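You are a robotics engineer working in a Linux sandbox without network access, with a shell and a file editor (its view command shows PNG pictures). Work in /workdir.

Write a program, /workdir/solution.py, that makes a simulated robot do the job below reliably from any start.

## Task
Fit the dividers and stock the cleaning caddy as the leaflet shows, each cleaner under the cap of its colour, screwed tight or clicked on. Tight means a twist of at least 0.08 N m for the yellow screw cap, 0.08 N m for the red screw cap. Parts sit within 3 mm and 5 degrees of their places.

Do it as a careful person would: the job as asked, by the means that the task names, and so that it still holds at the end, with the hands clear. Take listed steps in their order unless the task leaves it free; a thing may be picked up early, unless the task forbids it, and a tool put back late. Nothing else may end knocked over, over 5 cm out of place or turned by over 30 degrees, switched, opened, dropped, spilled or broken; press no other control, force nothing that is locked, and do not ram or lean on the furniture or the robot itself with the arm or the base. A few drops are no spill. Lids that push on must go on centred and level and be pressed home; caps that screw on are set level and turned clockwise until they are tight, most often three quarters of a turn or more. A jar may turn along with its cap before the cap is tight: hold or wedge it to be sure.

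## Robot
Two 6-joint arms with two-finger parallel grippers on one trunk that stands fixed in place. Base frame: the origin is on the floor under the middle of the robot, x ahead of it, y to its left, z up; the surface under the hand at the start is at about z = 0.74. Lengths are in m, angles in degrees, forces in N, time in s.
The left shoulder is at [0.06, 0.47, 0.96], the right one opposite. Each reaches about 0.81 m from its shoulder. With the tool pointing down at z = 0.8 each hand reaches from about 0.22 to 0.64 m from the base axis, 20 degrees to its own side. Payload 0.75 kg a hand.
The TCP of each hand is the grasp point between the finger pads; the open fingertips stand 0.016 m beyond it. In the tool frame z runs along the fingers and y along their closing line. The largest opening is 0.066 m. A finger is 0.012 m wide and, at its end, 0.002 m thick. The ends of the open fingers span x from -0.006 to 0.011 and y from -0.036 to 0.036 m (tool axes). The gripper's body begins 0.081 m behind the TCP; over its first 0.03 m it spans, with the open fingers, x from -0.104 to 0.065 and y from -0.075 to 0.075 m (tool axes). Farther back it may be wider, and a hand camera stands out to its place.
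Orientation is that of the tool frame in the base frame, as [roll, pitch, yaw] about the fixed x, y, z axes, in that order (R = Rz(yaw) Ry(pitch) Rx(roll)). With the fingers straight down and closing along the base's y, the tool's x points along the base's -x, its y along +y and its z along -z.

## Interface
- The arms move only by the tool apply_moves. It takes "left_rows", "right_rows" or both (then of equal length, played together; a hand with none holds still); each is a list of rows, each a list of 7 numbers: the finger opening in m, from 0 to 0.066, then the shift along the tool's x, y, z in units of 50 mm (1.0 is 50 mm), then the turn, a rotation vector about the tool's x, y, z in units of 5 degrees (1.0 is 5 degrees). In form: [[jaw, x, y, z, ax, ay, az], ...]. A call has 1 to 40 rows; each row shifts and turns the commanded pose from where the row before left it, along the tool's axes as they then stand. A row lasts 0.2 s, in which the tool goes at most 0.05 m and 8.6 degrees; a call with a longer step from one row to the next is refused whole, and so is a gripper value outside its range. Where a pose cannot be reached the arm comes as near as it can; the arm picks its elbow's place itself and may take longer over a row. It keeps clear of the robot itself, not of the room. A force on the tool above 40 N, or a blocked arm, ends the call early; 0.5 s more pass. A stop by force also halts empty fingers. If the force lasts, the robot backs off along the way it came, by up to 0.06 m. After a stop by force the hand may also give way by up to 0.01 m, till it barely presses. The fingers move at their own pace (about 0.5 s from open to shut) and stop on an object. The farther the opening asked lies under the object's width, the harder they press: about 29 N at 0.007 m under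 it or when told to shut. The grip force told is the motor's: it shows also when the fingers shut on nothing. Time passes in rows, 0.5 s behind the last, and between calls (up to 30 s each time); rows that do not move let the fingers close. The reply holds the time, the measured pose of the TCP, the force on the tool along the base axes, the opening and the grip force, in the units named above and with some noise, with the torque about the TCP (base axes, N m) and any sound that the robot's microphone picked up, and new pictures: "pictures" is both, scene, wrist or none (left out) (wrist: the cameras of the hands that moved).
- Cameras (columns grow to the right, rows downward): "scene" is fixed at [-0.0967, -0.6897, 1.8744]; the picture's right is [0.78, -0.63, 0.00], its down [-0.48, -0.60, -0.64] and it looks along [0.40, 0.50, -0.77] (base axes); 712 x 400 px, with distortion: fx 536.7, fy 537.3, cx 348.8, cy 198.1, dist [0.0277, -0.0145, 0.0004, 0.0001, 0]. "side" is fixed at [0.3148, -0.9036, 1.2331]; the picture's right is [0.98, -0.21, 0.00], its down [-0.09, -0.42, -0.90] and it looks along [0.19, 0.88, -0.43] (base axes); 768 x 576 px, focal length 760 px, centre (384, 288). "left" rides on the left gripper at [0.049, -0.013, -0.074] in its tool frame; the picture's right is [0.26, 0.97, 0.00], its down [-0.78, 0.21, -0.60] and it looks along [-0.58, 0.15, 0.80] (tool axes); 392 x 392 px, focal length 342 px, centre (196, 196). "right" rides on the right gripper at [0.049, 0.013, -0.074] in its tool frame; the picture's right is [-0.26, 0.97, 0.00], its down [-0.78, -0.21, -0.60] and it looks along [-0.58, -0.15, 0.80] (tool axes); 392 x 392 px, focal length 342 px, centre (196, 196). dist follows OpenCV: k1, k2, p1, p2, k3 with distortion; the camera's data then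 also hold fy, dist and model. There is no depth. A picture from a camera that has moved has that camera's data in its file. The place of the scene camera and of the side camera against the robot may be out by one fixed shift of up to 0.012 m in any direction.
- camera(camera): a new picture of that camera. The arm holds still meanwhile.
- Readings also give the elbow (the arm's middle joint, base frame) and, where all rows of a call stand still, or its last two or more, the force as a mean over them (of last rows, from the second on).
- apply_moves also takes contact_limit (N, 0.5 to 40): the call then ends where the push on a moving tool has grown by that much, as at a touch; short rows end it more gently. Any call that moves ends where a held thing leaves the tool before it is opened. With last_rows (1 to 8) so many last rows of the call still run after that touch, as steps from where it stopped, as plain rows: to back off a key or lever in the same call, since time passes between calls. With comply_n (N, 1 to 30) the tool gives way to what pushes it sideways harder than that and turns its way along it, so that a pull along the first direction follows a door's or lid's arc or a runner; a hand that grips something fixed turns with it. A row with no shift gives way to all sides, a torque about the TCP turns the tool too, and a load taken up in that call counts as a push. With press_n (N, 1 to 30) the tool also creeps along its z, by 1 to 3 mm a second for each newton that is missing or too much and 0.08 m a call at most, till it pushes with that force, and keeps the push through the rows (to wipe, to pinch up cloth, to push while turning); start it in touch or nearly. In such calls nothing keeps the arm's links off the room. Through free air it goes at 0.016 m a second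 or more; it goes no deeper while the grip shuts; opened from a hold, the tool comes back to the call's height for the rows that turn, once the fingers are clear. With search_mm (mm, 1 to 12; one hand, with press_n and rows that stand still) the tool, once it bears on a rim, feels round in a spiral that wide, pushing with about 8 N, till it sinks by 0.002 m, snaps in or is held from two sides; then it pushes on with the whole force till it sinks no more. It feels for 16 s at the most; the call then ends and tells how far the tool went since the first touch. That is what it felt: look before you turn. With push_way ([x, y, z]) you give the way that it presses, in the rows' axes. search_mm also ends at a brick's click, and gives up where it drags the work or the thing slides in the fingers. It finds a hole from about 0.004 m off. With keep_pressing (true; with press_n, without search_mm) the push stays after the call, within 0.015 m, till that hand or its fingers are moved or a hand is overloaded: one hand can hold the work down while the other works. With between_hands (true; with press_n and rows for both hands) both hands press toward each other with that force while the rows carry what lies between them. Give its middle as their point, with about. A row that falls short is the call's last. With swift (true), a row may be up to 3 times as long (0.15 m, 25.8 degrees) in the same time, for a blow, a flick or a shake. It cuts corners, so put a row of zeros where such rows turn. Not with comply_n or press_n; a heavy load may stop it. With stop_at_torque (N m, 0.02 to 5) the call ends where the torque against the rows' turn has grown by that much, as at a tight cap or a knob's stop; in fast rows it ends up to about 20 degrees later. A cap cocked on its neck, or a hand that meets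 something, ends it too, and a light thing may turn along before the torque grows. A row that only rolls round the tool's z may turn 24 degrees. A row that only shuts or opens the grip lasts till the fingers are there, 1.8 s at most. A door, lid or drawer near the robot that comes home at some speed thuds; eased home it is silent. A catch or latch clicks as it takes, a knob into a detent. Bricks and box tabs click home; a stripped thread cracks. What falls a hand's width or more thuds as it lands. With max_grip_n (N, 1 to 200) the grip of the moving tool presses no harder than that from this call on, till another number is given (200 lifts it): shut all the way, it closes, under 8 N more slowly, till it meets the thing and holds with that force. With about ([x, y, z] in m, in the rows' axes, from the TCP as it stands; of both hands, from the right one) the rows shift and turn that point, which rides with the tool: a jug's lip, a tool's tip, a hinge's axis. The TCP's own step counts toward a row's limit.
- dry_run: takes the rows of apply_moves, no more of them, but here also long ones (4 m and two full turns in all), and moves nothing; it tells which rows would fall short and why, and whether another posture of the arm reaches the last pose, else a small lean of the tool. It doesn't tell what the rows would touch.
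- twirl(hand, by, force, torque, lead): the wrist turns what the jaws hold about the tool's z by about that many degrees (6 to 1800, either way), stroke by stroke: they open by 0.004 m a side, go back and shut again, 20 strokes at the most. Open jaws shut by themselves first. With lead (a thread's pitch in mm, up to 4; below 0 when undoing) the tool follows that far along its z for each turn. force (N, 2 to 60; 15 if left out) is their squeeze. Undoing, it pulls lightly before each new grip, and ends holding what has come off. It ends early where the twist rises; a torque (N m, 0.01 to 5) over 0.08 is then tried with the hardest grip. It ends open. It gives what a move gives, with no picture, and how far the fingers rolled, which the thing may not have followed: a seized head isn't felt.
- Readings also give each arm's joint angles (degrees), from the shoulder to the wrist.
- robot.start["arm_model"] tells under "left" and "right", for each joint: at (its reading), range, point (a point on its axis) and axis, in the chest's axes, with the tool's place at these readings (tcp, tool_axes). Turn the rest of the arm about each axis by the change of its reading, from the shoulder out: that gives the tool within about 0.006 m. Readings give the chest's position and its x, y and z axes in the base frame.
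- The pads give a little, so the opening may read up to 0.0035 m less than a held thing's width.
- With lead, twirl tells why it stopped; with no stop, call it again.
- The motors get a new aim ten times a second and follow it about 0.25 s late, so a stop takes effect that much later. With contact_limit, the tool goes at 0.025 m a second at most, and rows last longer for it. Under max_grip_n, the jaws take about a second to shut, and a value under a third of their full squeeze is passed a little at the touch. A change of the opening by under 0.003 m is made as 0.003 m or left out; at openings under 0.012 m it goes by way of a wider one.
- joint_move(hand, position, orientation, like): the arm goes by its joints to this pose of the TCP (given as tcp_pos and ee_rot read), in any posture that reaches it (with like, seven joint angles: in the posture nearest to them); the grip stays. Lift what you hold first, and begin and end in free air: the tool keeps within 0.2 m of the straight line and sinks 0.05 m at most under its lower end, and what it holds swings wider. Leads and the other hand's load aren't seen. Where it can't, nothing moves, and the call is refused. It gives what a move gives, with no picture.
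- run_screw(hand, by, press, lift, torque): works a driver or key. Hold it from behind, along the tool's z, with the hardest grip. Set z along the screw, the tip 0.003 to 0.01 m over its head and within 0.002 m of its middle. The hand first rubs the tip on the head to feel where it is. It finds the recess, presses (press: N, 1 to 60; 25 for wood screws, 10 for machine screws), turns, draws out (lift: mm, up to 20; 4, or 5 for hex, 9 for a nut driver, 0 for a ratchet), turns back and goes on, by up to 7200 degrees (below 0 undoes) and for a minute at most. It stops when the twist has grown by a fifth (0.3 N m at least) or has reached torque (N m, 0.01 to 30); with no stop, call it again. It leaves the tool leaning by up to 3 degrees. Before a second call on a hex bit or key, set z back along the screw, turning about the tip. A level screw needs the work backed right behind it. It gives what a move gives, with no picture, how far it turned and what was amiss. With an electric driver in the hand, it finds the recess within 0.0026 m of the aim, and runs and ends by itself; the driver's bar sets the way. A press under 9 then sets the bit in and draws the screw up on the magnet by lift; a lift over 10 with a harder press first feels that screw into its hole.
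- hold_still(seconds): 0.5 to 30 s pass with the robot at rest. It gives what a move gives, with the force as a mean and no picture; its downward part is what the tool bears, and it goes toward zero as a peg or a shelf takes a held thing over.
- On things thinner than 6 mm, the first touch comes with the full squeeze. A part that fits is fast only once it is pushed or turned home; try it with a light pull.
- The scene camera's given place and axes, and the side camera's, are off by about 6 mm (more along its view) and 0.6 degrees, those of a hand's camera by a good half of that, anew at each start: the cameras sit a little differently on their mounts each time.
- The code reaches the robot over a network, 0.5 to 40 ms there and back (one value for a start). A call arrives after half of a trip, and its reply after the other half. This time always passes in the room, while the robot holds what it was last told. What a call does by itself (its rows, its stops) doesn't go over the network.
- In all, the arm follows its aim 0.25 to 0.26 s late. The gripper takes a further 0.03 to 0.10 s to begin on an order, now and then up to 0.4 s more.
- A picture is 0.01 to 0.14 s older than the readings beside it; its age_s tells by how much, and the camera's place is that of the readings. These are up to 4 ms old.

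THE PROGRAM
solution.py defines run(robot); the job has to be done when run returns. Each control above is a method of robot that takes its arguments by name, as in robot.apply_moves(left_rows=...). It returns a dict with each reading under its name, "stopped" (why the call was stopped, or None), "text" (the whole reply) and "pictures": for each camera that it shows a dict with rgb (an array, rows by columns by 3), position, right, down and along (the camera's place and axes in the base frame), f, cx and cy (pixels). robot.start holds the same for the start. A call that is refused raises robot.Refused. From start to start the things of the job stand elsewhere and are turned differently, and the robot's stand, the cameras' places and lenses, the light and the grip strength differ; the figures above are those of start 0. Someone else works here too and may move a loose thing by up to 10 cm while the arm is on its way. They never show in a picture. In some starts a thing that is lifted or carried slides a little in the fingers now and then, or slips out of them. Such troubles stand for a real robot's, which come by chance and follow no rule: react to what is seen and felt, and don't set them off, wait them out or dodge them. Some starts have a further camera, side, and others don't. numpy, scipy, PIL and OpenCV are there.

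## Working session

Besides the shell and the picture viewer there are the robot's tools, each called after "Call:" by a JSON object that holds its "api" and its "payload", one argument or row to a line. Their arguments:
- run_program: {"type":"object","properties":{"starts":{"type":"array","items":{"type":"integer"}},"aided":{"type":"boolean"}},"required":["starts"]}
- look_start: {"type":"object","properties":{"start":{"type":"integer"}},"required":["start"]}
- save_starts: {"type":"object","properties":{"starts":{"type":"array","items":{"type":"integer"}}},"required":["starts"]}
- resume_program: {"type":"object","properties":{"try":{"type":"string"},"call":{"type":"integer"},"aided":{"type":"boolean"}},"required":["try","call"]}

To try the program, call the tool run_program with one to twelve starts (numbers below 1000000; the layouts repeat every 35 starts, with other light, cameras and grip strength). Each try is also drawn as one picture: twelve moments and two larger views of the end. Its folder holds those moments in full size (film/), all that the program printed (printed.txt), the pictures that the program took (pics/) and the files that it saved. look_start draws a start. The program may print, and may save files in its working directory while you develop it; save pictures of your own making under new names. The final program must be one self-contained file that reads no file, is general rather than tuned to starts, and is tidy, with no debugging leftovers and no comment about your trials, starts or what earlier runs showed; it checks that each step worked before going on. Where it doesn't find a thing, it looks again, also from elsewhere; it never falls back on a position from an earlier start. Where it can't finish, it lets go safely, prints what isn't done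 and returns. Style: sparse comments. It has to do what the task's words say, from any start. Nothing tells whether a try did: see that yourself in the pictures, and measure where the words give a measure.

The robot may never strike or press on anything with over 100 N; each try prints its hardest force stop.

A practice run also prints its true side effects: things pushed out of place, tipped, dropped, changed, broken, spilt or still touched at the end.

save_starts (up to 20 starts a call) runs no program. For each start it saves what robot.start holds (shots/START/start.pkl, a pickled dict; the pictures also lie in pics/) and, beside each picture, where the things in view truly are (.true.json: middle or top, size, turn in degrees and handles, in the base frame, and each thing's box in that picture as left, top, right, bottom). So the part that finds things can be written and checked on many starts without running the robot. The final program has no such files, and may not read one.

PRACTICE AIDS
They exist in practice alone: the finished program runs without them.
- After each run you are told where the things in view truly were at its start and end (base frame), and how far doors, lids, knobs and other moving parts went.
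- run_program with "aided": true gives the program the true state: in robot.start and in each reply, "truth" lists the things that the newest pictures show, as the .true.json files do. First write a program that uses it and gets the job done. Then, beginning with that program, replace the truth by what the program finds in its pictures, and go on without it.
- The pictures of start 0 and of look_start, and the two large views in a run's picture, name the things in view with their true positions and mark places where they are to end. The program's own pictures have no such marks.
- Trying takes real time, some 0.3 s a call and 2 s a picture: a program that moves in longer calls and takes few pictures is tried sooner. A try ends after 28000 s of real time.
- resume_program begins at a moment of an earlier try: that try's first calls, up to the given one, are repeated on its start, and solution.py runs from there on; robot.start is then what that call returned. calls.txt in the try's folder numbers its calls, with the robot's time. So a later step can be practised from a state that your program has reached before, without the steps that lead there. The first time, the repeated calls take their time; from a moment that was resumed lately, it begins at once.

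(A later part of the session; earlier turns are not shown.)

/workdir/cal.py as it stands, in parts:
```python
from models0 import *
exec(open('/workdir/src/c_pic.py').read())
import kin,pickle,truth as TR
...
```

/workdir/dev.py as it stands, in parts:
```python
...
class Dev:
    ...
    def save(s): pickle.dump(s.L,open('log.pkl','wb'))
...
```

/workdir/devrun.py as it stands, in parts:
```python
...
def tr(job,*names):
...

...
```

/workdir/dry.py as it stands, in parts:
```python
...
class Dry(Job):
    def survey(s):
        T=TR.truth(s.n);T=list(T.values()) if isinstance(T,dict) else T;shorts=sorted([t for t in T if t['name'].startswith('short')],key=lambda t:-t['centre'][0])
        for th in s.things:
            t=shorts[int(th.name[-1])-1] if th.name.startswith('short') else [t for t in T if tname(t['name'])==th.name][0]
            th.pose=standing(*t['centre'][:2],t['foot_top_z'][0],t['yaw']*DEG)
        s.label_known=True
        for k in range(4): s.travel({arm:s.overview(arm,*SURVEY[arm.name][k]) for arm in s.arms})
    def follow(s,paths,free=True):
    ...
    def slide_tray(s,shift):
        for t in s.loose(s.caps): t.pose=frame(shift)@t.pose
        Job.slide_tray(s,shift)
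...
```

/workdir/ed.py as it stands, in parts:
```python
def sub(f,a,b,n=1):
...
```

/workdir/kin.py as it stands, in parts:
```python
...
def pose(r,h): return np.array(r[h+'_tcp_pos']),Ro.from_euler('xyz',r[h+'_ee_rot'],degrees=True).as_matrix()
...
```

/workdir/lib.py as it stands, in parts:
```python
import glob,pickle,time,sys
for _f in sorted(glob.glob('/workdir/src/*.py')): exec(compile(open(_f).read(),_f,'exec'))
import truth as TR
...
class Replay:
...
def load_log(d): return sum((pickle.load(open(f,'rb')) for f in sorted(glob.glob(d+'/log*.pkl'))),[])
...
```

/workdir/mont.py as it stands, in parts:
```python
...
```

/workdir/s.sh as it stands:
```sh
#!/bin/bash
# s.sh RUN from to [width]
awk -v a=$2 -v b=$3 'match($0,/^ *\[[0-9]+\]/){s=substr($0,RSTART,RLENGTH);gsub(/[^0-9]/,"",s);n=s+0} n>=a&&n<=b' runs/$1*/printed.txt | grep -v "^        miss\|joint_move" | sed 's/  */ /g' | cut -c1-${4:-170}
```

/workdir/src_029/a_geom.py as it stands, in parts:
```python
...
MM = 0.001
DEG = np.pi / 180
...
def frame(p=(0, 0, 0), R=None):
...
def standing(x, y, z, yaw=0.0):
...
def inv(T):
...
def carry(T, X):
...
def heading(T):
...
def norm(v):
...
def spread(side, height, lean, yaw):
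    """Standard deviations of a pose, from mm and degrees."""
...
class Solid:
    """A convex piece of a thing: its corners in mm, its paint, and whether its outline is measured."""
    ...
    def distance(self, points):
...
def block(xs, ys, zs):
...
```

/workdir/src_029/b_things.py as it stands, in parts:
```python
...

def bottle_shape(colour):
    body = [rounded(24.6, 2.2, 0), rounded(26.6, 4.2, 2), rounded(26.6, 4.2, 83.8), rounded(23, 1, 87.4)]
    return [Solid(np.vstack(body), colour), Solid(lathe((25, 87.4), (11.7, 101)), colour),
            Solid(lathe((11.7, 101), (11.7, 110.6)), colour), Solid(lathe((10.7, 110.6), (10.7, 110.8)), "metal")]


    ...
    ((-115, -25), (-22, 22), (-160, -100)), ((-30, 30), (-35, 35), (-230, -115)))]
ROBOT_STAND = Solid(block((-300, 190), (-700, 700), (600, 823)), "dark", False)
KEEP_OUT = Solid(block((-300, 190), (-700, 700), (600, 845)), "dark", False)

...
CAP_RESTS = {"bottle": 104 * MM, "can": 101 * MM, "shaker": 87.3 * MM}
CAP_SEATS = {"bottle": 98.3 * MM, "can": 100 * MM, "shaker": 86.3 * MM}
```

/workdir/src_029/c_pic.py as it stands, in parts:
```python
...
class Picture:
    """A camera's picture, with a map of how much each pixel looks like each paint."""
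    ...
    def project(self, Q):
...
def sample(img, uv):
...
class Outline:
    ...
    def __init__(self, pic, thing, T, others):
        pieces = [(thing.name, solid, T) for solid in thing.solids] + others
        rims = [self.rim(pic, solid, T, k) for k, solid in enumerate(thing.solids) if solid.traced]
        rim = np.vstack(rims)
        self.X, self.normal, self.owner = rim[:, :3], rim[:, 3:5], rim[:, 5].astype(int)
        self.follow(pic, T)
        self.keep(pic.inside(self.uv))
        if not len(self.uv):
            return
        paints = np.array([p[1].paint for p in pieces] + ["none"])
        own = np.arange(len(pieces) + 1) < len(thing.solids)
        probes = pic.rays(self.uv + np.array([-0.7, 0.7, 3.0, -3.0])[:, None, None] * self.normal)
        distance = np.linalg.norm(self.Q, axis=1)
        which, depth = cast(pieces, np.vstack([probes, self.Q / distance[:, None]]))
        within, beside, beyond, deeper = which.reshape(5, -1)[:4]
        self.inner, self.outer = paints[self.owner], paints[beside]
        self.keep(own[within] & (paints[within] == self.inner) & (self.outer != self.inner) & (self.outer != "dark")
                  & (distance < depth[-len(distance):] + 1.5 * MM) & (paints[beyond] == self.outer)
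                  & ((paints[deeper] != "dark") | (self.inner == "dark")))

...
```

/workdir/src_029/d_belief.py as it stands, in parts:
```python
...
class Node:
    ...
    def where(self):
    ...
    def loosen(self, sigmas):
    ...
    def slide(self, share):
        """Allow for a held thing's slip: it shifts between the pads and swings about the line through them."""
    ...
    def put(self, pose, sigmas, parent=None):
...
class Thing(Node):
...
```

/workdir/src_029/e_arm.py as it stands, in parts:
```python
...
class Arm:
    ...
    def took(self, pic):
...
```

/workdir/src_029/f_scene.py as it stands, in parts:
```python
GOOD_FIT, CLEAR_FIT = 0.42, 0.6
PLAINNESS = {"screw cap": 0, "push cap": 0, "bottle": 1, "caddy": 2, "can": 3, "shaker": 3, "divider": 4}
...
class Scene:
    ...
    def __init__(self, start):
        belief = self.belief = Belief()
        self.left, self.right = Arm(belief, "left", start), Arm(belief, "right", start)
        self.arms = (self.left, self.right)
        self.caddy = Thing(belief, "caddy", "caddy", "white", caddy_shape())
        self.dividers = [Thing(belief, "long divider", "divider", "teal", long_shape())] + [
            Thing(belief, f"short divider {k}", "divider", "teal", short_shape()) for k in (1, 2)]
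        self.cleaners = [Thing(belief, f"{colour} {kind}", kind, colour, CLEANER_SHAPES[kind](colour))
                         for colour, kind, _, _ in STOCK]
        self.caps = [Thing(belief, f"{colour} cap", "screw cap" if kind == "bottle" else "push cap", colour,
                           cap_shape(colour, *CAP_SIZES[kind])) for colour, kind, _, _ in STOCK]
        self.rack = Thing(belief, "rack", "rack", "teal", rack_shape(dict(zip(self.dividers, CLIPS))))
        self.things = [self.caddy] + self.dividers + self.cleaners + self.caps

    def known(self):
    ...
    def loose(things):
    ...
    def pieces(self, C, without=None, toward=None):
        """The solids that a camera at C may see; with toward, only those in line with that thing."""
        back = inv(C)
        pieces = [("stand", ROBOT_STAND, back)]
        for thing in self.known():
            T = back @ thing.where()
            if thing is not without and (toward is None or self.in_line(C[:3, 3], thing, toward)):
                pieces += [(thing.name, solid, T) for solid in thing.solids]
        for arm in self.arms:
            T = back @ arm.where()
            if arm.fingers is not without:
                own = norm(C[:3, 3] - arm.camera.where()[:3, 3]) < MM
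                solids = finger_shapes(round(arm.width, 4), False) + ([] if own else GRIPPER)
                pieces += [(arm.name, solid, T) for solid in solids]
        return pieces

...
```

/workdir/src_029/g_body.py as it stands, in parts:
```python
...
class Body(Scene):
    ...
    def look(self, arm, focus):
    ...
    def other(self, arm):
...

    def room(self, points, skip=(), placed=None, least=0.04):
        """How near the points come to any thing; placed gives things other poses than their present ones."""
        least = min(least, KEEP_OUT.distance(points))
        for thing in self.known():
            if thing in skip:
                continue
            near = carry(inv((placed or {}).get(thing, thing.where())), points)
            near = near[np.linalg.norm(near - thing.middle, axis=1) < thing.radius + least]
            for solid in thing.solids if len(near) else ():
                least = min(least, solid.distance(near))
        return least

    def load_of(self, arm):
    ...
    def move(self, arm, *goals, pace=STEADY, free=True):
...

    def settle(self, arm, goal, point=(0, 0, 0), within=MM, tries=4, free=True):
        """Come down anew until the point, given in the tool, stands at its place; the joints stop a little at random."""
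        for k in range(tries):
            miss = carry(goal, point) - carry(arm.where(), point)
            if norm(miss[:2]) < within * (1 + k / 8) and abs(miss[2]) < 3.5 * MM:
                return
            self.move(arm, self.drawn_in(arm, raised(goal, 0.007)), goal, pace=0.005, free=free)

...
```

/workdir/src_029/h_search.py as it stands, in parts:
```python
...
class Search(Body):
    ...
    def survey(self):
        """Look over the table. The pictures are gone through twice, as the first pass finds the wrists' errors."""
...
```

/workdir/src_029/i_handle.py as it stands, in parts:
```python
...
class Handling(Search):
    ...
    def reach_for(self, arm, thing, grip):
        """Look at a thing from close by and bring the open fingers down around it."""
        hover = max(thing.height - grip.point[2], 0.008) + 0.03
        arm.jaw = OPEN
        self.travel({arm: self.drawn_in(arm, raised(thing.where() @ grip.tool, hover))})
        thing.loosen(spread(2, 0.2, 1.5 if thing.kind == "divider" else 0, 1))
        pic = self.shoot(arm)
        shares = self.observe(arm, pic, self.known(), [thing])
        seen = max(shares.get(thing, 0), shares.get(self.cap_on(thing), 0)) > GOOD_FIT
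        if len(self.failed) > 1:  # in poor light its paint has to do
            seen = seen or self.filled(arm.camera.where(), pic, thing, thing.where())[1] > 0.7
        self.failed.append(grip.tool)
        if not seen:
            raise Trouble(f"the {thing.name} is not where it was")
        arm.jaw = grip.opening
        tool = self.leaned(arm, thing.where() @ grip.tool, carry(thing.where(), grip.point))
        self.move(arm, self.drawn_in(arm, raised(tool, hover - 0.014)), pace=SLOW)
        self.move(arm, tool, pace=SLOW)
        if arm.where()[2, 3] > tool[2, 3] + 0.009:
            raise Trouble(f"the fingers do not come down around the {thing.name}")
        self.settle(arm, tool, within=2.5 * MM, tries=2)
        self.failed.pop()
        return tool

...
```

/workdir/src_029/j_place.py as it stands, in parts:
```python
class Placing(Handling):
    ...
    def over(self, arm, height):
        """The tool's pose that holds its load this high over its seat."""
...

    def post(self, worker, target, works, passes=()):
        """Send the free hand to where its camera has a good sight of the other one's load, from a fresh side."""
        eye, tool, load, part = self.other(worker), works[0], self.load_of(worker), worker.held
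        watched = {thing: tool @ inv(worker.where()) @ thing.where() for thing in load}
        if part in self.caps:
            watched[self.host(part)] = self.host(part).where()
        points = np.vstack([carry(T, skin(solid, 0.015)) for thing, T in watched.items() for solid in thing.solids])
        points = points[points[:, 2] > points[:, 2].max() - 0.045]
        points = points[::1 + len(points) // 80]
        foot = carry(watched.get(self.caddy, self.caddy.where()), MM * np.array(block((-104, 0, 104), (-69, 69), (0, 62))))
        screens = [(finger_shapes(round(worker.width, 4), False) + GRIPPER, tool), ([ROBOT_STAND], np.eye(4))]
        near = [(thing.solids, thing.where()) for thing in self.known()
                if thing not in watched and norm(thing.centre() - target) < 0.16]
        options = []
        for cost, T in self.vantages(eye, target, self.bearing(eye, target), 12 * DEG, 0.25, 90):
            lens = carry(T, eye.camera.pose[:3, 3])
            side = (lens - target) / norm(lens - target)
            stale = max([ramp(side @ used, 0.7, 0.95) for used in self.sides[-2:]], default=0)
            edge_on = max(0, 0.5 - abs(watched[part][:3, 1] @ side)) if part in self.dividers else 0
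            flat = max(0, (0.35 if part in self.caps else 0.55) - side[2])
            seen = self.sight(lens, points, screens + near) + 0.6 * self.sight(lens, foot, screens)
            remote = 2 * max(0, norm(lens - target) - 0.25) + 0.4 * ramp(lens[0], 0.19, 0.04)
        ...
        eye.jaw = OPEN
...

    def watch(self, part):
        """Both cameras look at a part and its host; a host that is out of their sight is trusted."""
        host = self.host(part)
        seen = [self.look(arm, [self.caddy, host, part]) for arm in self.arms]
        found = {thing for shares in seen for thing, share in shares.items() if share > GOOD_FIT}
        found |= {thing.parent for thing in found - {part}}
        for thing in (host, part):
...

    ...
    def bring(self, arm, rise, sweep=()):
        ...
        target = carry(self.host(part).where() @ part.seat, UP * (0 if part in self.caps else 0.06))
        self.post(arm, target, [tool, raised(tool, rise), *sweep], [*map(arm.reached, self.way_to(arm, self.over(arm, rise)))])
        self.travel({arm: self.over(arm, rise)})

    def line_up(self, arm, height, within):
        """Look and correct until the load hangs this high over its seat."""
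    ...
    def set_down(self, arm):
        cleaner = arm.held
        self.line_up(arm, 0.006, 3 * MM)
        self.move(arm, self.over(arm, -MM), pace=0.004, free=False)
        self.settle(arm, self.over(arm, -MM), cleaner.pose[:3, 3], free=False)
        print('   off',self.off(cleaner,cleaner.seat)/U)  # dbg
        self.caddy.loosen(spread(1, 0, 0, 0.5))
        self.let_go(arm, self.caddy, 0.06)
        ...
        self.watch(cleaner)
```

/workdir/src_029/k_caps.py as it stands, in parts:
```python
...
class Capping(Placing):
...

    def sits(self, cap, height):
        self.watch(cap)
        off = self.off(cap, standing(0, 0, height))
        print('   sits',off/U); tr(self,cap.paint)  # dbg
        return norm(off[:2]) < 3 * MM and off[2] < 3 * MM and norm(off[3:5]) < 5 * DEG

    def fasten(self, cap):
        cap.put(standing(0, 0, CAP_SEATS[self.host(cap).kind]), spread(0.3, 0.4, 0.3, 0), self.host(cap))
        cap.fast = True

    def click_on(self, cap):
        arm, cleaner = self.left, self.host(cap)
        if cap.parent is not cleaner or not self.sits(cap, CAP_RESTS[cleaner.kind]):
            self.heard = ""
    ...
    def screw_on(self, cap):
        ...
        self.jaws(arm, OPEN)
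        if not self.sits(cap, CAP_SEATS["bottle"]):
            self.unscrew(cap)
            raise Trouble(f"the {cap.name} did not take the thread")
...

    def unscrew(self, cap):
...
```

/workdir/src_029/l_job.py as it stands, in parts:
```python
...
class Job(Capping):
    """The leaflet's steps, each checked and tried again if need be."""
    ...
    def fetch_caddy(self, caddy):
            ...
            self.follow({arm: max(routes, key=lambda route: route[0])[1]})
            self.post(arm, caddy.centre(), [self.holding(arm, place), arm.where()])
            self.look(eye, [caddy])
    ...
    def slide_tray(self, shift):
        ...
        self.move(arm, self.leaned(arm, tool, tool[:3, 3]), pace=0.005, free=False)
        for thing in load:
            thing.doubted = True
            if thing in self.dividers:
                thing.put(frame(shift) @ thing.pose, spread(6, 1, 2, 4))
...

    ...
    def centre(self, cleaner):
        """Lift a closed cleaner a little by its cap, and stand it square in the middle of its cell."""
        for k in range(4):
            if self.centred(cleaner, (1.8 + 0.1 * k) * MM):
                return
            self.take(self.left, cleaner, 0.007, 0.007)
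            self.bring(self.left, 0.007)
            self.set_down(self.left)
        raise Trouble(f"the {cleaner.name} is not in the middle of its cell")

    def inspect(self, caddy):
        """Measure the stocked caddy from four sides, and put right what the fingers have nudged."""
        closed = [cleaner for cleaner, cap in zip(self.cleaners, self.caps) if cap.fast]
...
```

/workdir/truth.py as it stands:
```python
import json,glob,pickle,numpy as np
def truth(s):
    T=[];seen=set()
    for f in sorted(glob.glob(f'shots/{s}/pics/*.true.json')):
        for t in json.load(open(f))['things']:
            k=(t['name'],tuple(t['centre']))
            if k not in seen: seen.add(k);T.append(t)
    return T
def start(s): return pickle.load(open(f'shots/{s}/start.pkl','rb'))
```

```bash
cd /workdir && ./s.sh 029 594 632 150 | grep -v sees; cat > t27.py <<'E'
# python3 t27.py RUN name a b : true pose of a thing per call
from lib import *
L=load_log(glob.glob('runs/'+sys.argv[1]+'*')[0])
for n in range(int(sys.argv[3]),int(sys.argv[4])+1):
    T=[t for t in L[n][2].get('truth',()) if any(x==t['name'] for x in sys.argv[2].split(','))]
    if T: print(n,L[n][0],*[(t['centre'],t['yaw'],t['tilt']) for t in T])
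E
python3 t27.py 029 "orange can,cleaning caddy" 594 632
```

```text
[594] 945s 13 r [0.2969, -0.3325, 1.005] w0.0658 g0.0 F[1.5, 0.6, -2.7] 
[595] 946s 4 l [0.3333, -0.028, 0.9109] w0.0659 g0.1 F[5.5, -9.5, 0.3] 
[597] 948s 2 l [0.3351, -0.0289, 0.9006] w0.0659 g0.0 F[-0.7, -1.2, 1.2] 
[598] 949s 3 l [0.3351, -0.03, 0.8766] w0.0659 g0.0 F[1.1, 0.0, 0.9] 
[599] 950s 1 l [0.3347, -0.0306, 0.8749] w0.0489 g12.3 F[2.4, -4.4, 9.5] 
[600] 951s 1 l [0.3344, -0.0299, 0.8805] w0.0489 g12.0 F[2.4, -3.2, -3.6] 
[601] 954s 7 r [0.2605, -0.1813, 0.9007] w0.0658 g0.0 F[0.1, -0.8, 1.0] 
 post az -118 dip 31 dist 0.29
[602] 954s 1 l [0.3346, -0.0325, 0.8815] w0.0489 g12.1 F[-4.1, 6.6, -2.9] 
 off [ 0.32 0.09 0.56 -0.12 0.15 0.01]
[605] 956s 2 l [0.3343, -0.0319, 0.8747] w0.0489 g12.7 F[0.5, -0.2, 8.8] 
[606] 957s 4 l [0.3326, -0.0319, 0.8748] w0.0489 g12.5 F[-0.7, 3.4, 6.2] 
[607] 959s 4 l [0.3346, -0.0328, 0.8745] w0.0489 g12.6 F[2.2, -3.1, 11.6] 
[608] 960s 4 l [0.3334, -0.0341, 0.8742] w0.0489 g12.2 F[0.0, -1.1, 9.9] 
[609] 961s 4 l [0.3344, -0.033, 0.8739] w0.0489 g12.4 F[2.2, -3.7, 11.4] 
 off [ 1.37 -0.80 -1.03 -0.32 -0.31 0.03]
[610] 962s 1 l [0.3346, -0.0324, 0.8722] w0.0598 g0.1 F[0.6, -0.3, 1.5] 
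[611] 964s 4 l [0.3342, -0.032, 0.9323] w0.0598 g0.1 F[-3.6, 5.8, -0.3] 
[612] 964s 1 l [0.3342, -0.032, 0.9318] w0.0658 g0.1 F[-4.3, 7.3, -2.6] 
 END off orange can [ -2.46 4.70 -0.03 -0.02 0.01 -0.00]
grip orange can [ 0.00 0.00 122.08] cost 0 [179.77 -0.02 120.00]
[615] 966s 1 l [0.3325, -0.0277, 0.9106] w0.0658 g0.1 F[5.5, -7.8, -0.1] 
[617] 967s 2 l [0.3315, -0.0272, 0.9013] w0.0658 g0.1 F[5.0, -8.8, 1.4] 
[618] 968s 4 l [0.3314, -0.0271, 0.8775] w0.0658 g0.0 F[0.3, -1.5, 0.3] 
[619] 970s 1 l [0.33, -0.0267, 0.8762] w0.0486 g12.8 F[0.4, -1.6, 1.2] 
[620] 970s 1 l [0.3294, -0.0256, 0.8792] w0.0486 g12.9 F[0.8, -1.4, -3.9] 
[621] 973s 8 r [0.4663, -0.2307, 0.9535] w0.0658 g0.0 F[-3.9, -1.5, -0.6] 
 post az -57 dip 32 dist 0.37
[622] 974s 1 l [0.3324, -0.0296, 0.8874] w0.0486 g13.0 F[-4.3, 6.9, -3.3] 
 off [ 1.24 -0.49 5.50 -0.96 -0.86 -0.10]
[625] 975s 1 l [0.3336, -0.0297, 0.8807] w0.0486 g13.1 F[-4.2, 6.7, -1.3] 
 off [ -0.11 1.99 -1.11 0.17 0.42 0.14]
[628] 976s 2 l [0.3341, -0.0299, 0.8762] w0.0486 g12.5 F[4.3, -5.5, 6.7] 
[629] 978s 4 l [0.333, -0.0323, 0.8766] w0.0486 g13.0 F[2.7, -3.1, 12.1] 
[630] 979s 4 l [0.3326, -0.0314, 0.8765] w0.0486 g12.6 F[0.6, 0.3, 11.4] 
 off [ -0.22 -0.80 0.45 -0.40 -0.08 0.06]
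[631] 980s 1 l [0.3325, -0.0307, 0.8722] w0.0596 g0.0 F[0.3, -0.5, 1.5] 
[632] 981s 4 l [0.3323, -0.0284, 0.9321] w0.0596 g0.0 F[-3.9, 7.1, -1.4] 
594 apply_moves ([0.303, 0.037, 0.771], -91.0, 0) ([0.336, -0.03, 0.807], -92.0, 0)
595 apply_moves ([0.303, 0.037, 0.771], -91.0, 0) ([0.336, -0.03, 0.807], -92.0, 0)
596 camera ([0.303, 0.037, 0.771], -91.0, 0) ([0.336, -0.03, 0.807], -92.0, 0)
597 apply_moves ([0.303, 0.037, 0.771], -91.0, 0) ([0.336, -0.03, 0.807], -92.0, 0)
598 apply_moves ([0.303, 0.037, 0.771], -91.0, 0) ([0.336, -0.03, 0.807], -92.0, 0)
599 apply_moves ([0.303, 0.037, 0.771], -91.0, 0) ([0.336, -0.03, 0.807], -92.0, 0)
600 apply_moves ([0.303, 0.037, 0.771], -91.0, 0) ([0.335, -0.03, 0.813], -92.0, 0)
601 apply_moves ([0.303, 0.037, 0.771], -91.0, 0) ([0.335, -0.03, 0.813], -92.0, 0)
602 apply_moves ([0.303, 0.037, 0.771], -91.0, 0) ([0.336, -0.033, 0.813], -92.0, 0)
603 camera ([0.303, 0.037, 0.771], -91.0, 0) ([0.336, -0.033, 0.813], -92.0, 0)
604 camera ([0.303, 0.037, 0.771], -91.0, 0) ([0.335, -0.033, 0.813], -92.0, 0)
605 apply_moves ([0.303, 0.037, 0.771], -91.0, 0) ([0.335, -0.032, 0.807], -92.0, 0)
606 apply_moves ([0.303, 0.037, 0.771], -91.0, 0) ([0.333, -0.031, 0.807], -92.0, 1)
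607 apply_moves ([0.303, 0.037, 0.771], -91.0, 0) ([0.335, -0.032, 0.807], -92.0, 1)
608 apply_moves ([0.303, 0.037, 0.771], -91.0, 0) ([0.333, -0.032, 0.808], -93.0, 2)
609 apply_moves ([0.303, 0.037, 0.771], -91.0, 0) ([0.334, -0.031, 0.808], -93.0, 3)
610 apply_moves ([0.303, 0.037, 0.771], -91.0, 0) ([0.333, -0.028, 0.807], -94.0, 0)
611 apply_moves ([0.303, 0.037, 0.771], -91.0, 0) ([0.333, -0.028, 0.807], -94.0, 0)
612 apply_moves ([0.303, 0.037, 0.771], -91.0, 0) ([0.333, -0.028, 0.807], -94.0, 0)
613 camera ([0.303, 0.037, 0.771], -91.0, 0) ([0.333, -0.028, 0.807], -94.0, 0)
614 camera ([0.303, 0.037, 0.771], -91.0, 0) ([0.333, -0.028, 0.807], -94.0, 0)
615 apply_moves ([0.303, 0.037, 0.771], -91.0, 0) ([0.333, -0.028, 0.807], -94.0, 0)
616 camera ([0.303, 0.037, 0.771], -91.0, 0) ([0.333, -0.028, 0.807], -94.0, 0)
617 apply_moves ([0.303, 0.037, 0.771], -91.0, 0) ([0.333, -0.028, 0.807], -94.0, 0)
618 apply_moves ([0.303, 0.037, 0.771], -91.0, 0) ([0.333, -0.028, 0.807], -94.0, 0)
619 apply_moves ([0.303, 0.037, 0.771], -91.0, 0) ([0.333, -0.028, 0.807], -94.0, 0)
620 apply_moves ([0.303, 0.037, 0.771], -91.0, 0) ([0.331, -0.027, 0.81], -94.0, 1)
621 apply_moves ([0.303, 0.037, 0.771], -91.0, 0) ([0.331, -0.027, 0.811], -94.0, 1)
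622 apply_moves ([0.303, 0.037, 0.771], -91.0, 0) ([0.335, -0.032, 0.818], -93.0, 0)
623 camera ([0.303, 0.037, 0.771], -91.0, 0) ([0.335, -0.032, 0.818], -93.0, 0)
624 camera ([0.303, 0.037, 0.771], -91.0, 0) ([0.335, -0.032, 0.818], -93.0, 0)
625 apply_moves ([0.303, 0.037, 0.771], -91.0, 0) ([0.335, -0.031, 0.812], -93.0, 1)
626 camera ([0.303, 0.037, 0.771], -91.0, 0) ([0.335, -0.031, 0.812], -93.0, 1)
627 camera ([0.303, 0.037, 0.771], -91.0, 0) ([0.335, -0.03, 0.812], -93.0, 1)
628 apply_moves ([0.303, 0.037, 0.771], -91.0, 0) ([0.336, -0.03, 0.807], -93.0, 1)
629 apply_moves ([0.303, 0.037, 0.771], -91.0, 0) ([0.334, -0.032, 0.808], -93.0, 2)
630 apply_moves ([0.303, 0.037, 0.771], -91.0, 0) ([0.333, -0.031, 0.808], -93.0, 2)
631 apply_moves ([0.303, 0.037, 0.771], -91.0, 0) ([0.332, -0.029, 0.807], -93.0, 0)
632 apply_moves ([0.303, 0.037, 0.771], -91.0, 0) ([0.332, -0.029, 0.807], -93.0, 0)
```

```bash
cd /workdir && cat v/rec.txt; cat > t28.py <<'E'
from lib import *
import io,contextlib
ims=[]
for d in sys.argv[1:]:
    L=load_log(d);job=Job(Replay(L))
    with contextlib.redirect_stdout(io.StringIO()): job.survey()
    dd=[r['pictures']['left'] for n,k,r in L[1:] if n=='camera' and 'left' in r['pictures']][0]
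    pic=Picture(dd,job.left.gains);job.left.took(pic);T=job.dividers[1].where();print(d,T[:3,3],heading(T)/DEG)
    g=np.stack(np.meshgrid(np.arange(-200,200),np.arange(-130,290)),-1)*MM
    Q=carry(inv(job.left.camera.where())@T,np.dstack([g,np.full(g.shape[:2],0.012)]))
    im=np.ascontiguousarray(sample(pic.rgb,pic.project(Q.reshape(-1,3)).reshape(g.shape)))
    for k in range(0,400,50): im[::3,k]=(255,0,0)
    for k in range(30,420,50): im[k,::3]=(255,0,0)
    ims.append(im)
Image.fromarray(np.vstack([np.hstack(ims[:4]),np.hstack(ims[4:])])).save('v/m.png')
E
OMP_NUM_THREADS=1 python3 t28.py runs/009_start{1,2,4,5,7} runs/022_start{11,15} runs/027*; python3 - <<'E'
import truth as TR,numpy as np
for s in range(35):
    T=TR.truth(s);d=[t for t in T if t['name']=='long divider'][0]
    caps=[(round((t['centre'][0]-d['centre'][0])*1000),round((t['centre'][1]-d['centre'][1])*1000),t['name'][:3]) for t in T if t['name'].split()[-1] in('cap','lid') and t['foot_top_z'][0]<0.742]
    cl=[(t['centre'][:2],t['name']) for t in T if t['name'].split()[-1] in('can','bottle','shaker') and t['foot_top_z'][0]<0.742]
    print(s,d['centre'][:2],d['yaw'],caps,cl,end=' | ' if s%3<2 else '\n')
E
```

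```text
runs/009_start1 [  0.63   0.17   0.74] 90.44588793448297
runs/009_start2 [  0.63   0.16   0.74] 89.96570684742385
runs/009_start4 [  0.63   0.17   0.74] 89.99500566412097
runs/009_start5 [  0.63   0.18   0.74] 90.37797142780012
runs/009_start7 [  0.63   0.17   0.74] 90.07745485504518
runs/022_start11 [  0.68   0.16   0.74] 89.40129678714989
runs/022_start15 [  0.64   0.13   0.74] 90.3618767092846
runs/027_start43 [  0.63   0.17   0.74] 90.16563461276475
0 [0.668, 0.17] -90.0 [(-233, 168, 'ora')] [] | 1 [0.668, 0.17] -90.0 [] [] | 2 [0.668, 0.17] -90.0 [(-236, 167, 'yel')] []
3 [0.668, 0.17] -90.0 [] [] | 4 [0.668, 0.17] -90.0 [(-204, 172, 'yel')] [] | 5 [0.668, 0.17] -90.0 [] []
6 [0.668, 0.12] -90.0 [] [] | 7 [0.668, 0.17] -90.0 [] [] | 8 [0.668, 0.17] -90.0 [(-234, 148, 'yel')] []
9 [0.668, 0.17] -90.0 [] [] | 10 [0.668, 0.17] -90.0 [(-255, 170, 'ora')] [] | 11 [0.718, 0.17] -90.0 [(-210, 171, 'ora')] []
12 [0.668, 0.17] -90.0 [] [] | 13 [0.668, 0.17] -90.0 [(-205, 170, 'ora')] [] | 14 [0.668, 0.17] -90.0 [] []
15 [0.668, 0.12] -90.0 [(-204, 158, 'ora')] [] | 16 [0.668, 0.17] -90.0 [] [] | 17 [0.668, 0.17] -90.0 [(-204, 154, 'ora')] []
18 [0.668, 0.17] -90.0 [(-271, 168, 'ora')] [] | 19 [0.668, 0.17] -90.0 [(-203, 157, 'yel')] [] | 20 [0.668, 0.12] -90.0 [] []
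21 [0.668, 0.17] -90.0 [(-229, 168, 'yel')] [] | 22 [0.668, 0.17] -90.0 [] [] | 23 [0.668, 0.17] -90.0 [] []
24 [0.668, 0.17] -90.0 [(-228, 160, 'ora')] [] | 25 [0.718, 0.17] -90.0 [] [] | 26 [0.668, 0.17] -90.0 [(-217, 167, 'yel')] []
27 [0.718, 0.17] -90.0 [(-252, 164, 'yel')] [] | 28 [0.668, 0.17] -90.0 [(-235, 167, 'ora')] [] | 29 [0.668, 0.17] -90.0 [] []
30 [0.668, 0.17] -90.0 [(-220, 159, 'yel')] [] | 31 [0.668, 0.17] -90.0 [(-239, 171, 'yel')] [] | 32 [0.668, 0.17] -90.0 [(-241, 170, 'ora')] []
33 [0.668, 0.17] -90.0 [] [] | 34 [0.668, 0.17] -90.0 [(-221, 168, 'ora')] [] | 
```

View /workdir/v/m.png

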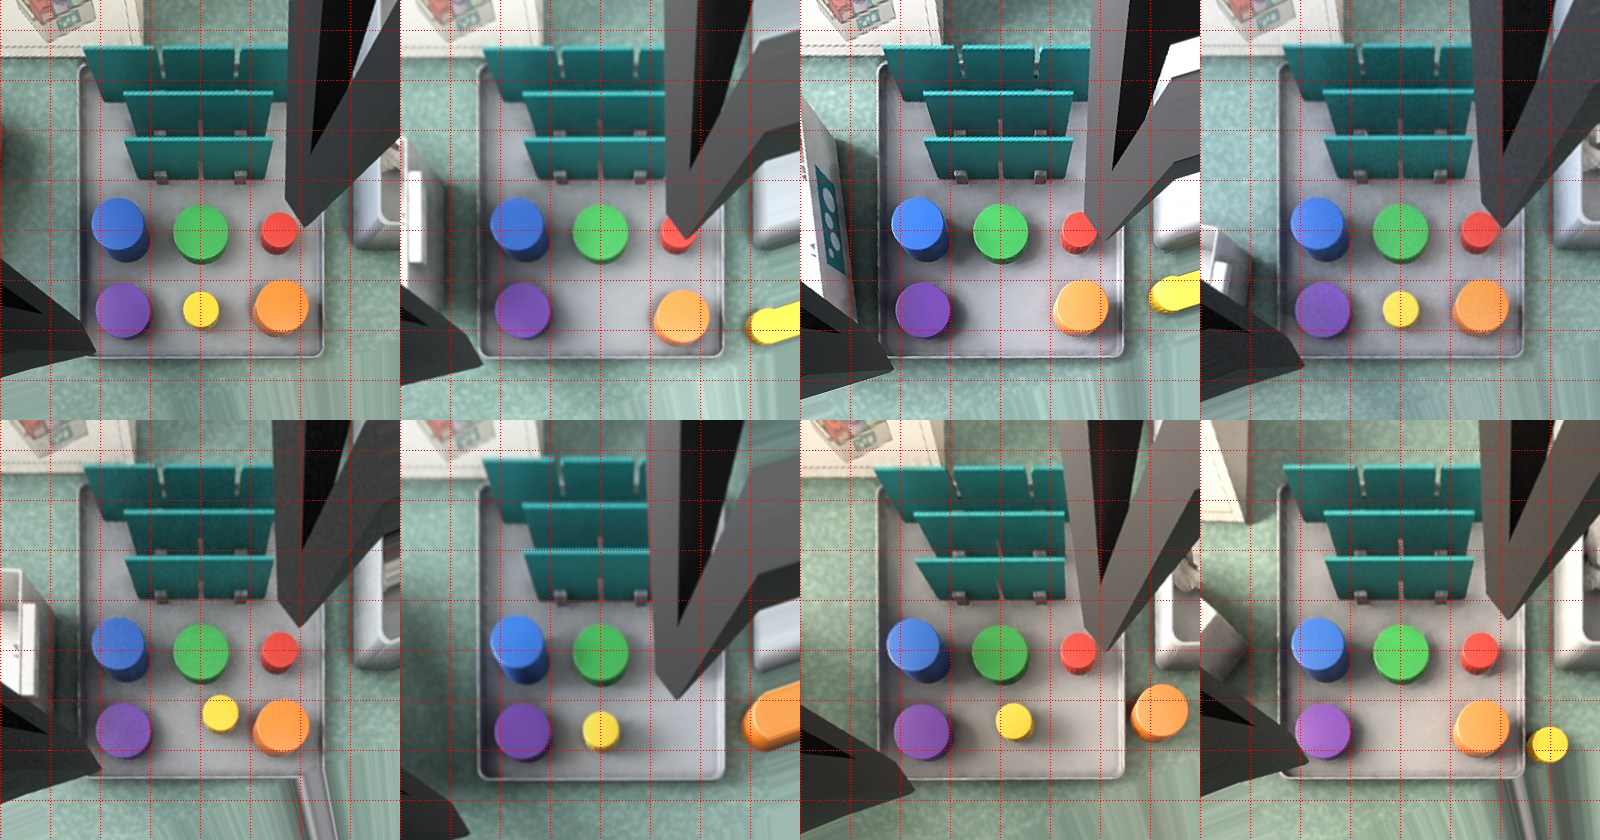

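```bash
cd /workdir && cat v/rec.txt; python3 - <<'E'
from ed import sub
sub('b_things.py','''def bottle_shape(colour):''','''def tray_shape():
    """The rim of the tray that holds the dividers and the caps, about its middle clip."""
    return ([Solid(block((s * 117, s * 125), (-68, 230), (0, 13)), "none") for s in (1, -1)]
            + [Solid(block((-125, 125), ys, (0, 13)), "none") for ys in ((-68, -60), (222, 230))])


def bottle_shape(colour):''')
sub('b_things.py','(600, 823)), "dark", False)','(600, 823)), "none", False)')
sub('b_things.py','(600, 845)), "dark", False)','(600, 845)), "none", False)')
sub('f_scene.py','''        self.things = [self.caddy]''','''        self.tray = Thing(belief, "tray", "tray", "none", tray_shape())
        self.tray.put(np.eye(4), np.zeros(6), self.rack)
        self.things = [self.caddy]''')
sub('g_body.py','''        for thing in self.known():
            if thing in skip:
                continue
            near = carry(inv((placed or {}).get(thing, thing.where())), points)''','''        for thing in self.known() + ([] if self.rack.pose is None else [self.tray]):
            if thing in skip:
                continue
            near = carry(inv(thing.where()), points)''')
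sub('g_body.py','''    def room(self, points, skip=(), placed=None, least=0.04):
        """How near the points come to any thing; placed gives things other poses than their present ones."""
        least = min(least, KEEP_OUT.distance(points))''','''    def room(self, points, skip):
        """How near the points come to any thing."""
        least = min(0.04, KEEP_OUT.distance(points))''')
sub('c_pic.py','''        within, beside, beyond, deeper = which.reshape(5, -1)[:4]
        self.inner, self.outer = paints[self.owner], paints[beside]
''','''        which, depth = which.reshape(5, -1), depth.reshape(5, -1)
        which[(paints[which] == "dark") & (depth > distance + 0.012)] = -1
        within, beside, beyond, deeper = which[:4]
        self.inner, self.outer = paints[self.owner], paints[beside]
''')
sub('c_pic.py','(distance < depth[-len(distance):] + 1.5 * MM)','(distance < depth[4] + 1.5 * MM)')
sub('i_handle.py','if arm.where()[2, 3] > tool[2, 3] + 0.009:','if arm.where()[2, 3] > tool[2, 3] + (0.004 if arm.force[2] > 15 else 0.009):')
sub('j_place.py','''    def post(self, worker, target, works, passes=()):
        """Send the free hand to where its camera has a good sight of the other one's load, from a fresh side."""
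        eye, tool, load, part = self.other(worker), works[0], self.load_of(worker), worker.held
        watched = {thing: tool @ inv(worker.where()) @ thing.where() for thing in load}
''','''    def post(self, worker, part, target, works, passes=()):
        """Send the free hand to where its camera has a good sight of the other one's work, from a fresh side."""
        eye, tool = self.other(worker), works[0]
        watched = {thing: tool @ inv(worker.where()) @ thing.where() for thing in self.load_of(worker)} or {part: part.where()}
''')
sub('j_place.py','self.post(arm, target, [tool','self.post(arm, part, target, [tool')
sub('l_job.py','self.post(arm, caddy.centre()','self.post(arm, caddy, caddy.centre()')
sub('j_place.py','''if share > GOOD_FIT}
        found |=''','''
                 if share > (FAIR_FIT if thing.parent in self.arms else GOOD_FIT)}
        found |=''')
sub('j_place.py','shares.items() \n','shares.items()\n')
sub('f_scene.py','GOOD_FIT, CLEAR_FIT = 0.42, 0.6','FAIR_FIT, GOOD_FIT, CLEAR_FIT = 0.32, 0.42, 0.6')
sub('j_place.py','''        self.line_up(arm, 0.006, 3 * MM)
        self.move(arm, self.over(arm, -MM), pace=0.004, free=False)
        self.settle(arm, self.over(arm, -MM), cleaner.pose[:3, 3], free=False)
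        print('   off',self.off(cleaner,cleaner.seat)/U)  # dbg
''','''        for k in range(4):
            if k:
                self.move(arm, self.over(arm, 0.007), pace=0.004)
                cleaner.slide(0.15)
            self.line_up(arm, 0.007, 3 * MM)
            self.move(arm, self.over(arm, 0.5 * MM), pace=0.004, free=False)
            print('   down',self.off(cleaner,cleaner.seat)/U)  # dbg
            if norm(self.off(cleaner, cleaner.seat)[:2]) < (1.3 + 0.25 * k) * MM:
                break
''')
sub('g_body.py','within=MM, tries=4, free=True):','within=MM, tries=4):')
sub('g_body.py','goal, pace=0.005, free=free)','goal, pace=0.005)')
sub('k_caps.py','''    def sits(self, cap, height):
        self.watch(cap)
        off = self.off(cap, standing(0, 0, height))
        print('   sits',off/U); tr(self,cap.paint)  # dbg
        return norm(off[:2]) < 3 * MM and off[2] < 3 * MM and norm(off[3:5]) < 5 * DEG
''','''    def sits(self, cap, height):
        """Whether a cap lies level on its cleaner, no higher than this; in doubt it is looked at from other sides."""
        for k in range(3):
            if k:
                cap.loosen(spread(1, 3, 2, 0))
                self.post(self.left, cap, cap.centre(), [self.left.where()])
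            self.watch(cap)
            off = self.off(cap, standing(0, 0, height))
            print('   sits',off/U); tr(self,cap.paint)  # dbg
            if norm(off[:2]) < 3 * MM and off[2] < 3 * MM and norm(off[3:5]) < 5 * DEG:
                return True
        return False
''')
sub('k_caps.py','''        if not self.sits(cap, CAP_SEATS["bottle"]):
            self.unscrew(cap)''','''        ran_down = stops == 3 and stroke > 7
        if not self.sits(cap, (CAP_RESTS if ran_down else CAP_SEATS)["bottle"]):
            self.unscrew(cap)''')
E
sleep 60; cat v/rec.txt
```

```text
867 of 871 calls 1111 ops
867 of 871 calls 1111 ops
```

```bash
cd /workdir && sed -i "s#^for _f in sorted(glob.glob('/workdir/src/\*.py'))#import os\nfor _f in sorted(glob.glob('/workdir/'+os.environ.get('SRC','src')+'/*.py'))#" lib.py && (SRC=src_029 TAG=old OMP_NUM_THREADS=1 python3 shadow.py 029 > v/s_old.txt 2>&1 &) ; OMP_NUM_THREADS=1 python3 shadow.py 029; sleep 5; cat v/s_old.txt; grep -E "ERR|refit" v/shadow_029.txt | sed 's/ [a-z0-9]*:[01]\.[0-9]*//g' | cut -c1-160 | head -50; grep -E "^(270|271|295|296|398|399) " v/shadow_029.txt
```

```text
held div         n   15  median 1.0  p90 1.4  max 1.6  >2.5: 0
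held cleaner     n   42  median 1.2  p90 2.0  max 2.6  >2.5: 2
held cap         n   21  median 0.9  p90 1.7  max 2.8  >2.5: 1
resting cleaner  n 1065  median 0.7  p90 1.1  max 3.2  >2.5: 3
resting cap      n  444  median 0.3  p90 0.8  max 1.4  >2.5: 0
refits 4 56s
held div         n   15  median 0.9  p90 1.4  max 1.9  >2.5: 0
held cleaner     n   42  median 1.3  p90 2.1  max 2.5  >2.5: 1
held cap         n   21  median 0.9  p90 1.7  max 2.8  >2.5: 1
resting cleaner  n 1065  median 0.6  p90 1.3  max 3.4  >2.5: 4
resting cap      n  444  median 0.3  p90 0.7  max 1.4  >2.5: 0
refits 3 55s
44 l ERR long divider* [-0.2, -2.4, -0.4]
192 l ERR orange can* [0.0, -0.2, -3.4]
   refit caddy 0.47 -> 0.77 [  0.11   0.91   2.36  -0.27   0.09   0.99]
193 r ERR orange can* [-2.2, -1.2, -1.0]
   refit caddy 0.31 -> 0.66 [  0.59   0.27   2.69  -0.77   0.49  -0.40]
202 l ERR orange can* [0.4, 2.3, -0.2]
284 l ERR red bottle* [3.9, 0.2, -2.7]
308 l ERR red bottle* [1.0, -2.2, -1.6]
309 r ERR red bottle* [2.1, -1.5, -0.5]
315 l ERR red bottle* [2.0, 1.0, -1.2]
   refit yellow bottle 0.43 -> 0.91 [  2.45   1.91   0.87   0.17  -0.51   0.70]
   refit caddy 0.35 -> 0.68 [  2.40   1.24  -0.34  -0.21   0.31  -0.11]
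339 r ERR yellow bottle [-1.0, 2.9, 0.6]
398 l ERR yellow bottle* [-3.1, 0.8, -0.3]; yellow cap* [-1.0, 0.1, 5.4]
399 r ERR yellow bottle* [-3.1, 0.7, -0.3]; yellow cap* [-1.0, 0.1, 5.4]
744 r ERR red cap* [1.5, 1.7, -1.4]
746 l ERR red cap* [1.0, 2.4, -3.4]
747 r ERR red cap* [1.0, 2.6, -2.3]
270 l grsha:0.96 pusha:0.92 orcan:0.84 rebot:0.50 cacad:0.33 
271 r pusha:0.77 orcan:0.74 sh1:0.69 rebot:0.42 cacad:0.55 
295 l rebot:0.83 cacad:0.94 blcan:0.86 orcan:0.91 grsha:0.95 pusha:0.94 sh2:0.79 yebot:0.57 
296 r pusha:0.88 orcan:0.72 sh1:0.64 rebot:0.47 cacad:0.45 
398 l yecap:0.72 pucap:0.96 blcap:1.00 yebot:0.75 cacad:0.93 pusha:0.62 sh2:0.65 blcan:0.59 ERR yellow bottle* [-3.1, 0.8, -0.3]; yellow cap* [-1.0, 0.1, 5.4]
399 r pucap:0.98 blcap:1.00 grcap:0.94 recap:1.00 rebot:0.78 cacad:0.97 orcan:0.90 blcan:0.91 pusha:0.95 grsha:0.97 lodiv:0.88 ERR yellow bottle* [-3.1, 0.7, -0.3]; yellow cap* [-1.0, 0.1, 5.4]
```

```bash
cd /workdir && python3 - <<'E'
from ed import sub
sub('j_place.py','''        seen = [self.look(arm, [self.caddy, host, part]) for arm in self.arms]
''','''        arms = self.arms[::-1] if part.parent in self.cleaners else self.arms  # a cap's height shows best from aside
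        seen = [self.look(arm, [self.caddy, host, part]) for arm in arms]
''')
s=open('dry.py').read()
s=s.replace("        s.label_known=True\n","        s.label_known=True;s.rack.pose=standing(*s.dividers[1].pose[:3,3],np.pi/2)\n").replace("for t in s.loose(s.caps): t.pose","for t in [t for t in s.loose(s.caps) if t.pose[2,3]>.742]+[s.rack]: t.pose")
open('dry.py','w').write(s)
sub('l_job.py','''        for thing in load:
            thing.doubted = True
''','''        self.rack.pose = frame(shift) @ self.rack.pose
        for thing in load:
            thing.doubted = True
''')
s=open('dry.py').read();open('dry.py','w').write(s.replace("+[s.rack]: t.pose",": t.pose"))
E
(OMP_NUM_THREADS=1 python3 dry.py 11 17 > v/d1.txt 2>&1 &) ; OMP_NUM_THREADS=1 python3 dry.py 8 20; sleep 8; cat v/d1.txt; grep "grip.* cap" v/dry8.txt v/dry17.txt; python3 build.py devrun.py x1.py && cp -r src src_030
```

```text
8 [] rows 2201 shots 164 32s []
     stock purple shaker ARM left follow travel post 11
20 [] rows 2356 shots 169 36s []
     stock purple shaker ARM left follow travel post 10
11 [] rows 2452 shots 171 35s []
     stock purple shaker ARM left follow travel post 10
17 [] rows 2262 shots 164 34s []
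     stock purple shaker ARM left follow travel post 11
v/dry8.txt:grip yellow cap [  0.00   0.00  13.30] cost 11 [180.00   0.00 105.00]
v/dry8.txt:grip blue cap [  0.00   0.00  22.26] cost 6 [180.00   5.00 135.00]
v/dry8.txt:grip orange cap [  0.00   0.00  22.26] cost 0 [180.00   0.00 150.00]
v/dry8.txt:grip green cap [  0.00   0.00  12.00] cost 1 [180.00   0.00 150.00]
v/dry8.txt:grip purple cap [  0.00   0.00  12.00] cost 0 [180.00   0.00 135.00]
v/dry8.txt:grip red cap [  0.00   0.00  13.30] cost 1 [180.00   0.00 150.00]
v/dry17.txt:grip yellow cap [  0.00   0.00  13.30] cost 1 [180.00   0.00 135.00]
v/dry17.txt:grip blue cap [  0.00   0.00  22.26] cost 6 [180.00   5.00 135.00]
v/dry17.txt:grip orange cap [  0.00   0.00  22.26] cost 8 [180.00   0.00 120.00]
v/dry17.txt:grip green cap [  0.00   0.00  12.00] cost 1 [180.00   0.00 150.00]
v/dry17.txt:grip purple cap [  0.00   0.00  12.00] cost 0 [180.00   0.00 135.00]
v/dry17.txt:grip red cap [  0.00   0.00  13.30] cost 1 [180.00   0.00 150.00]
2139 lines
```

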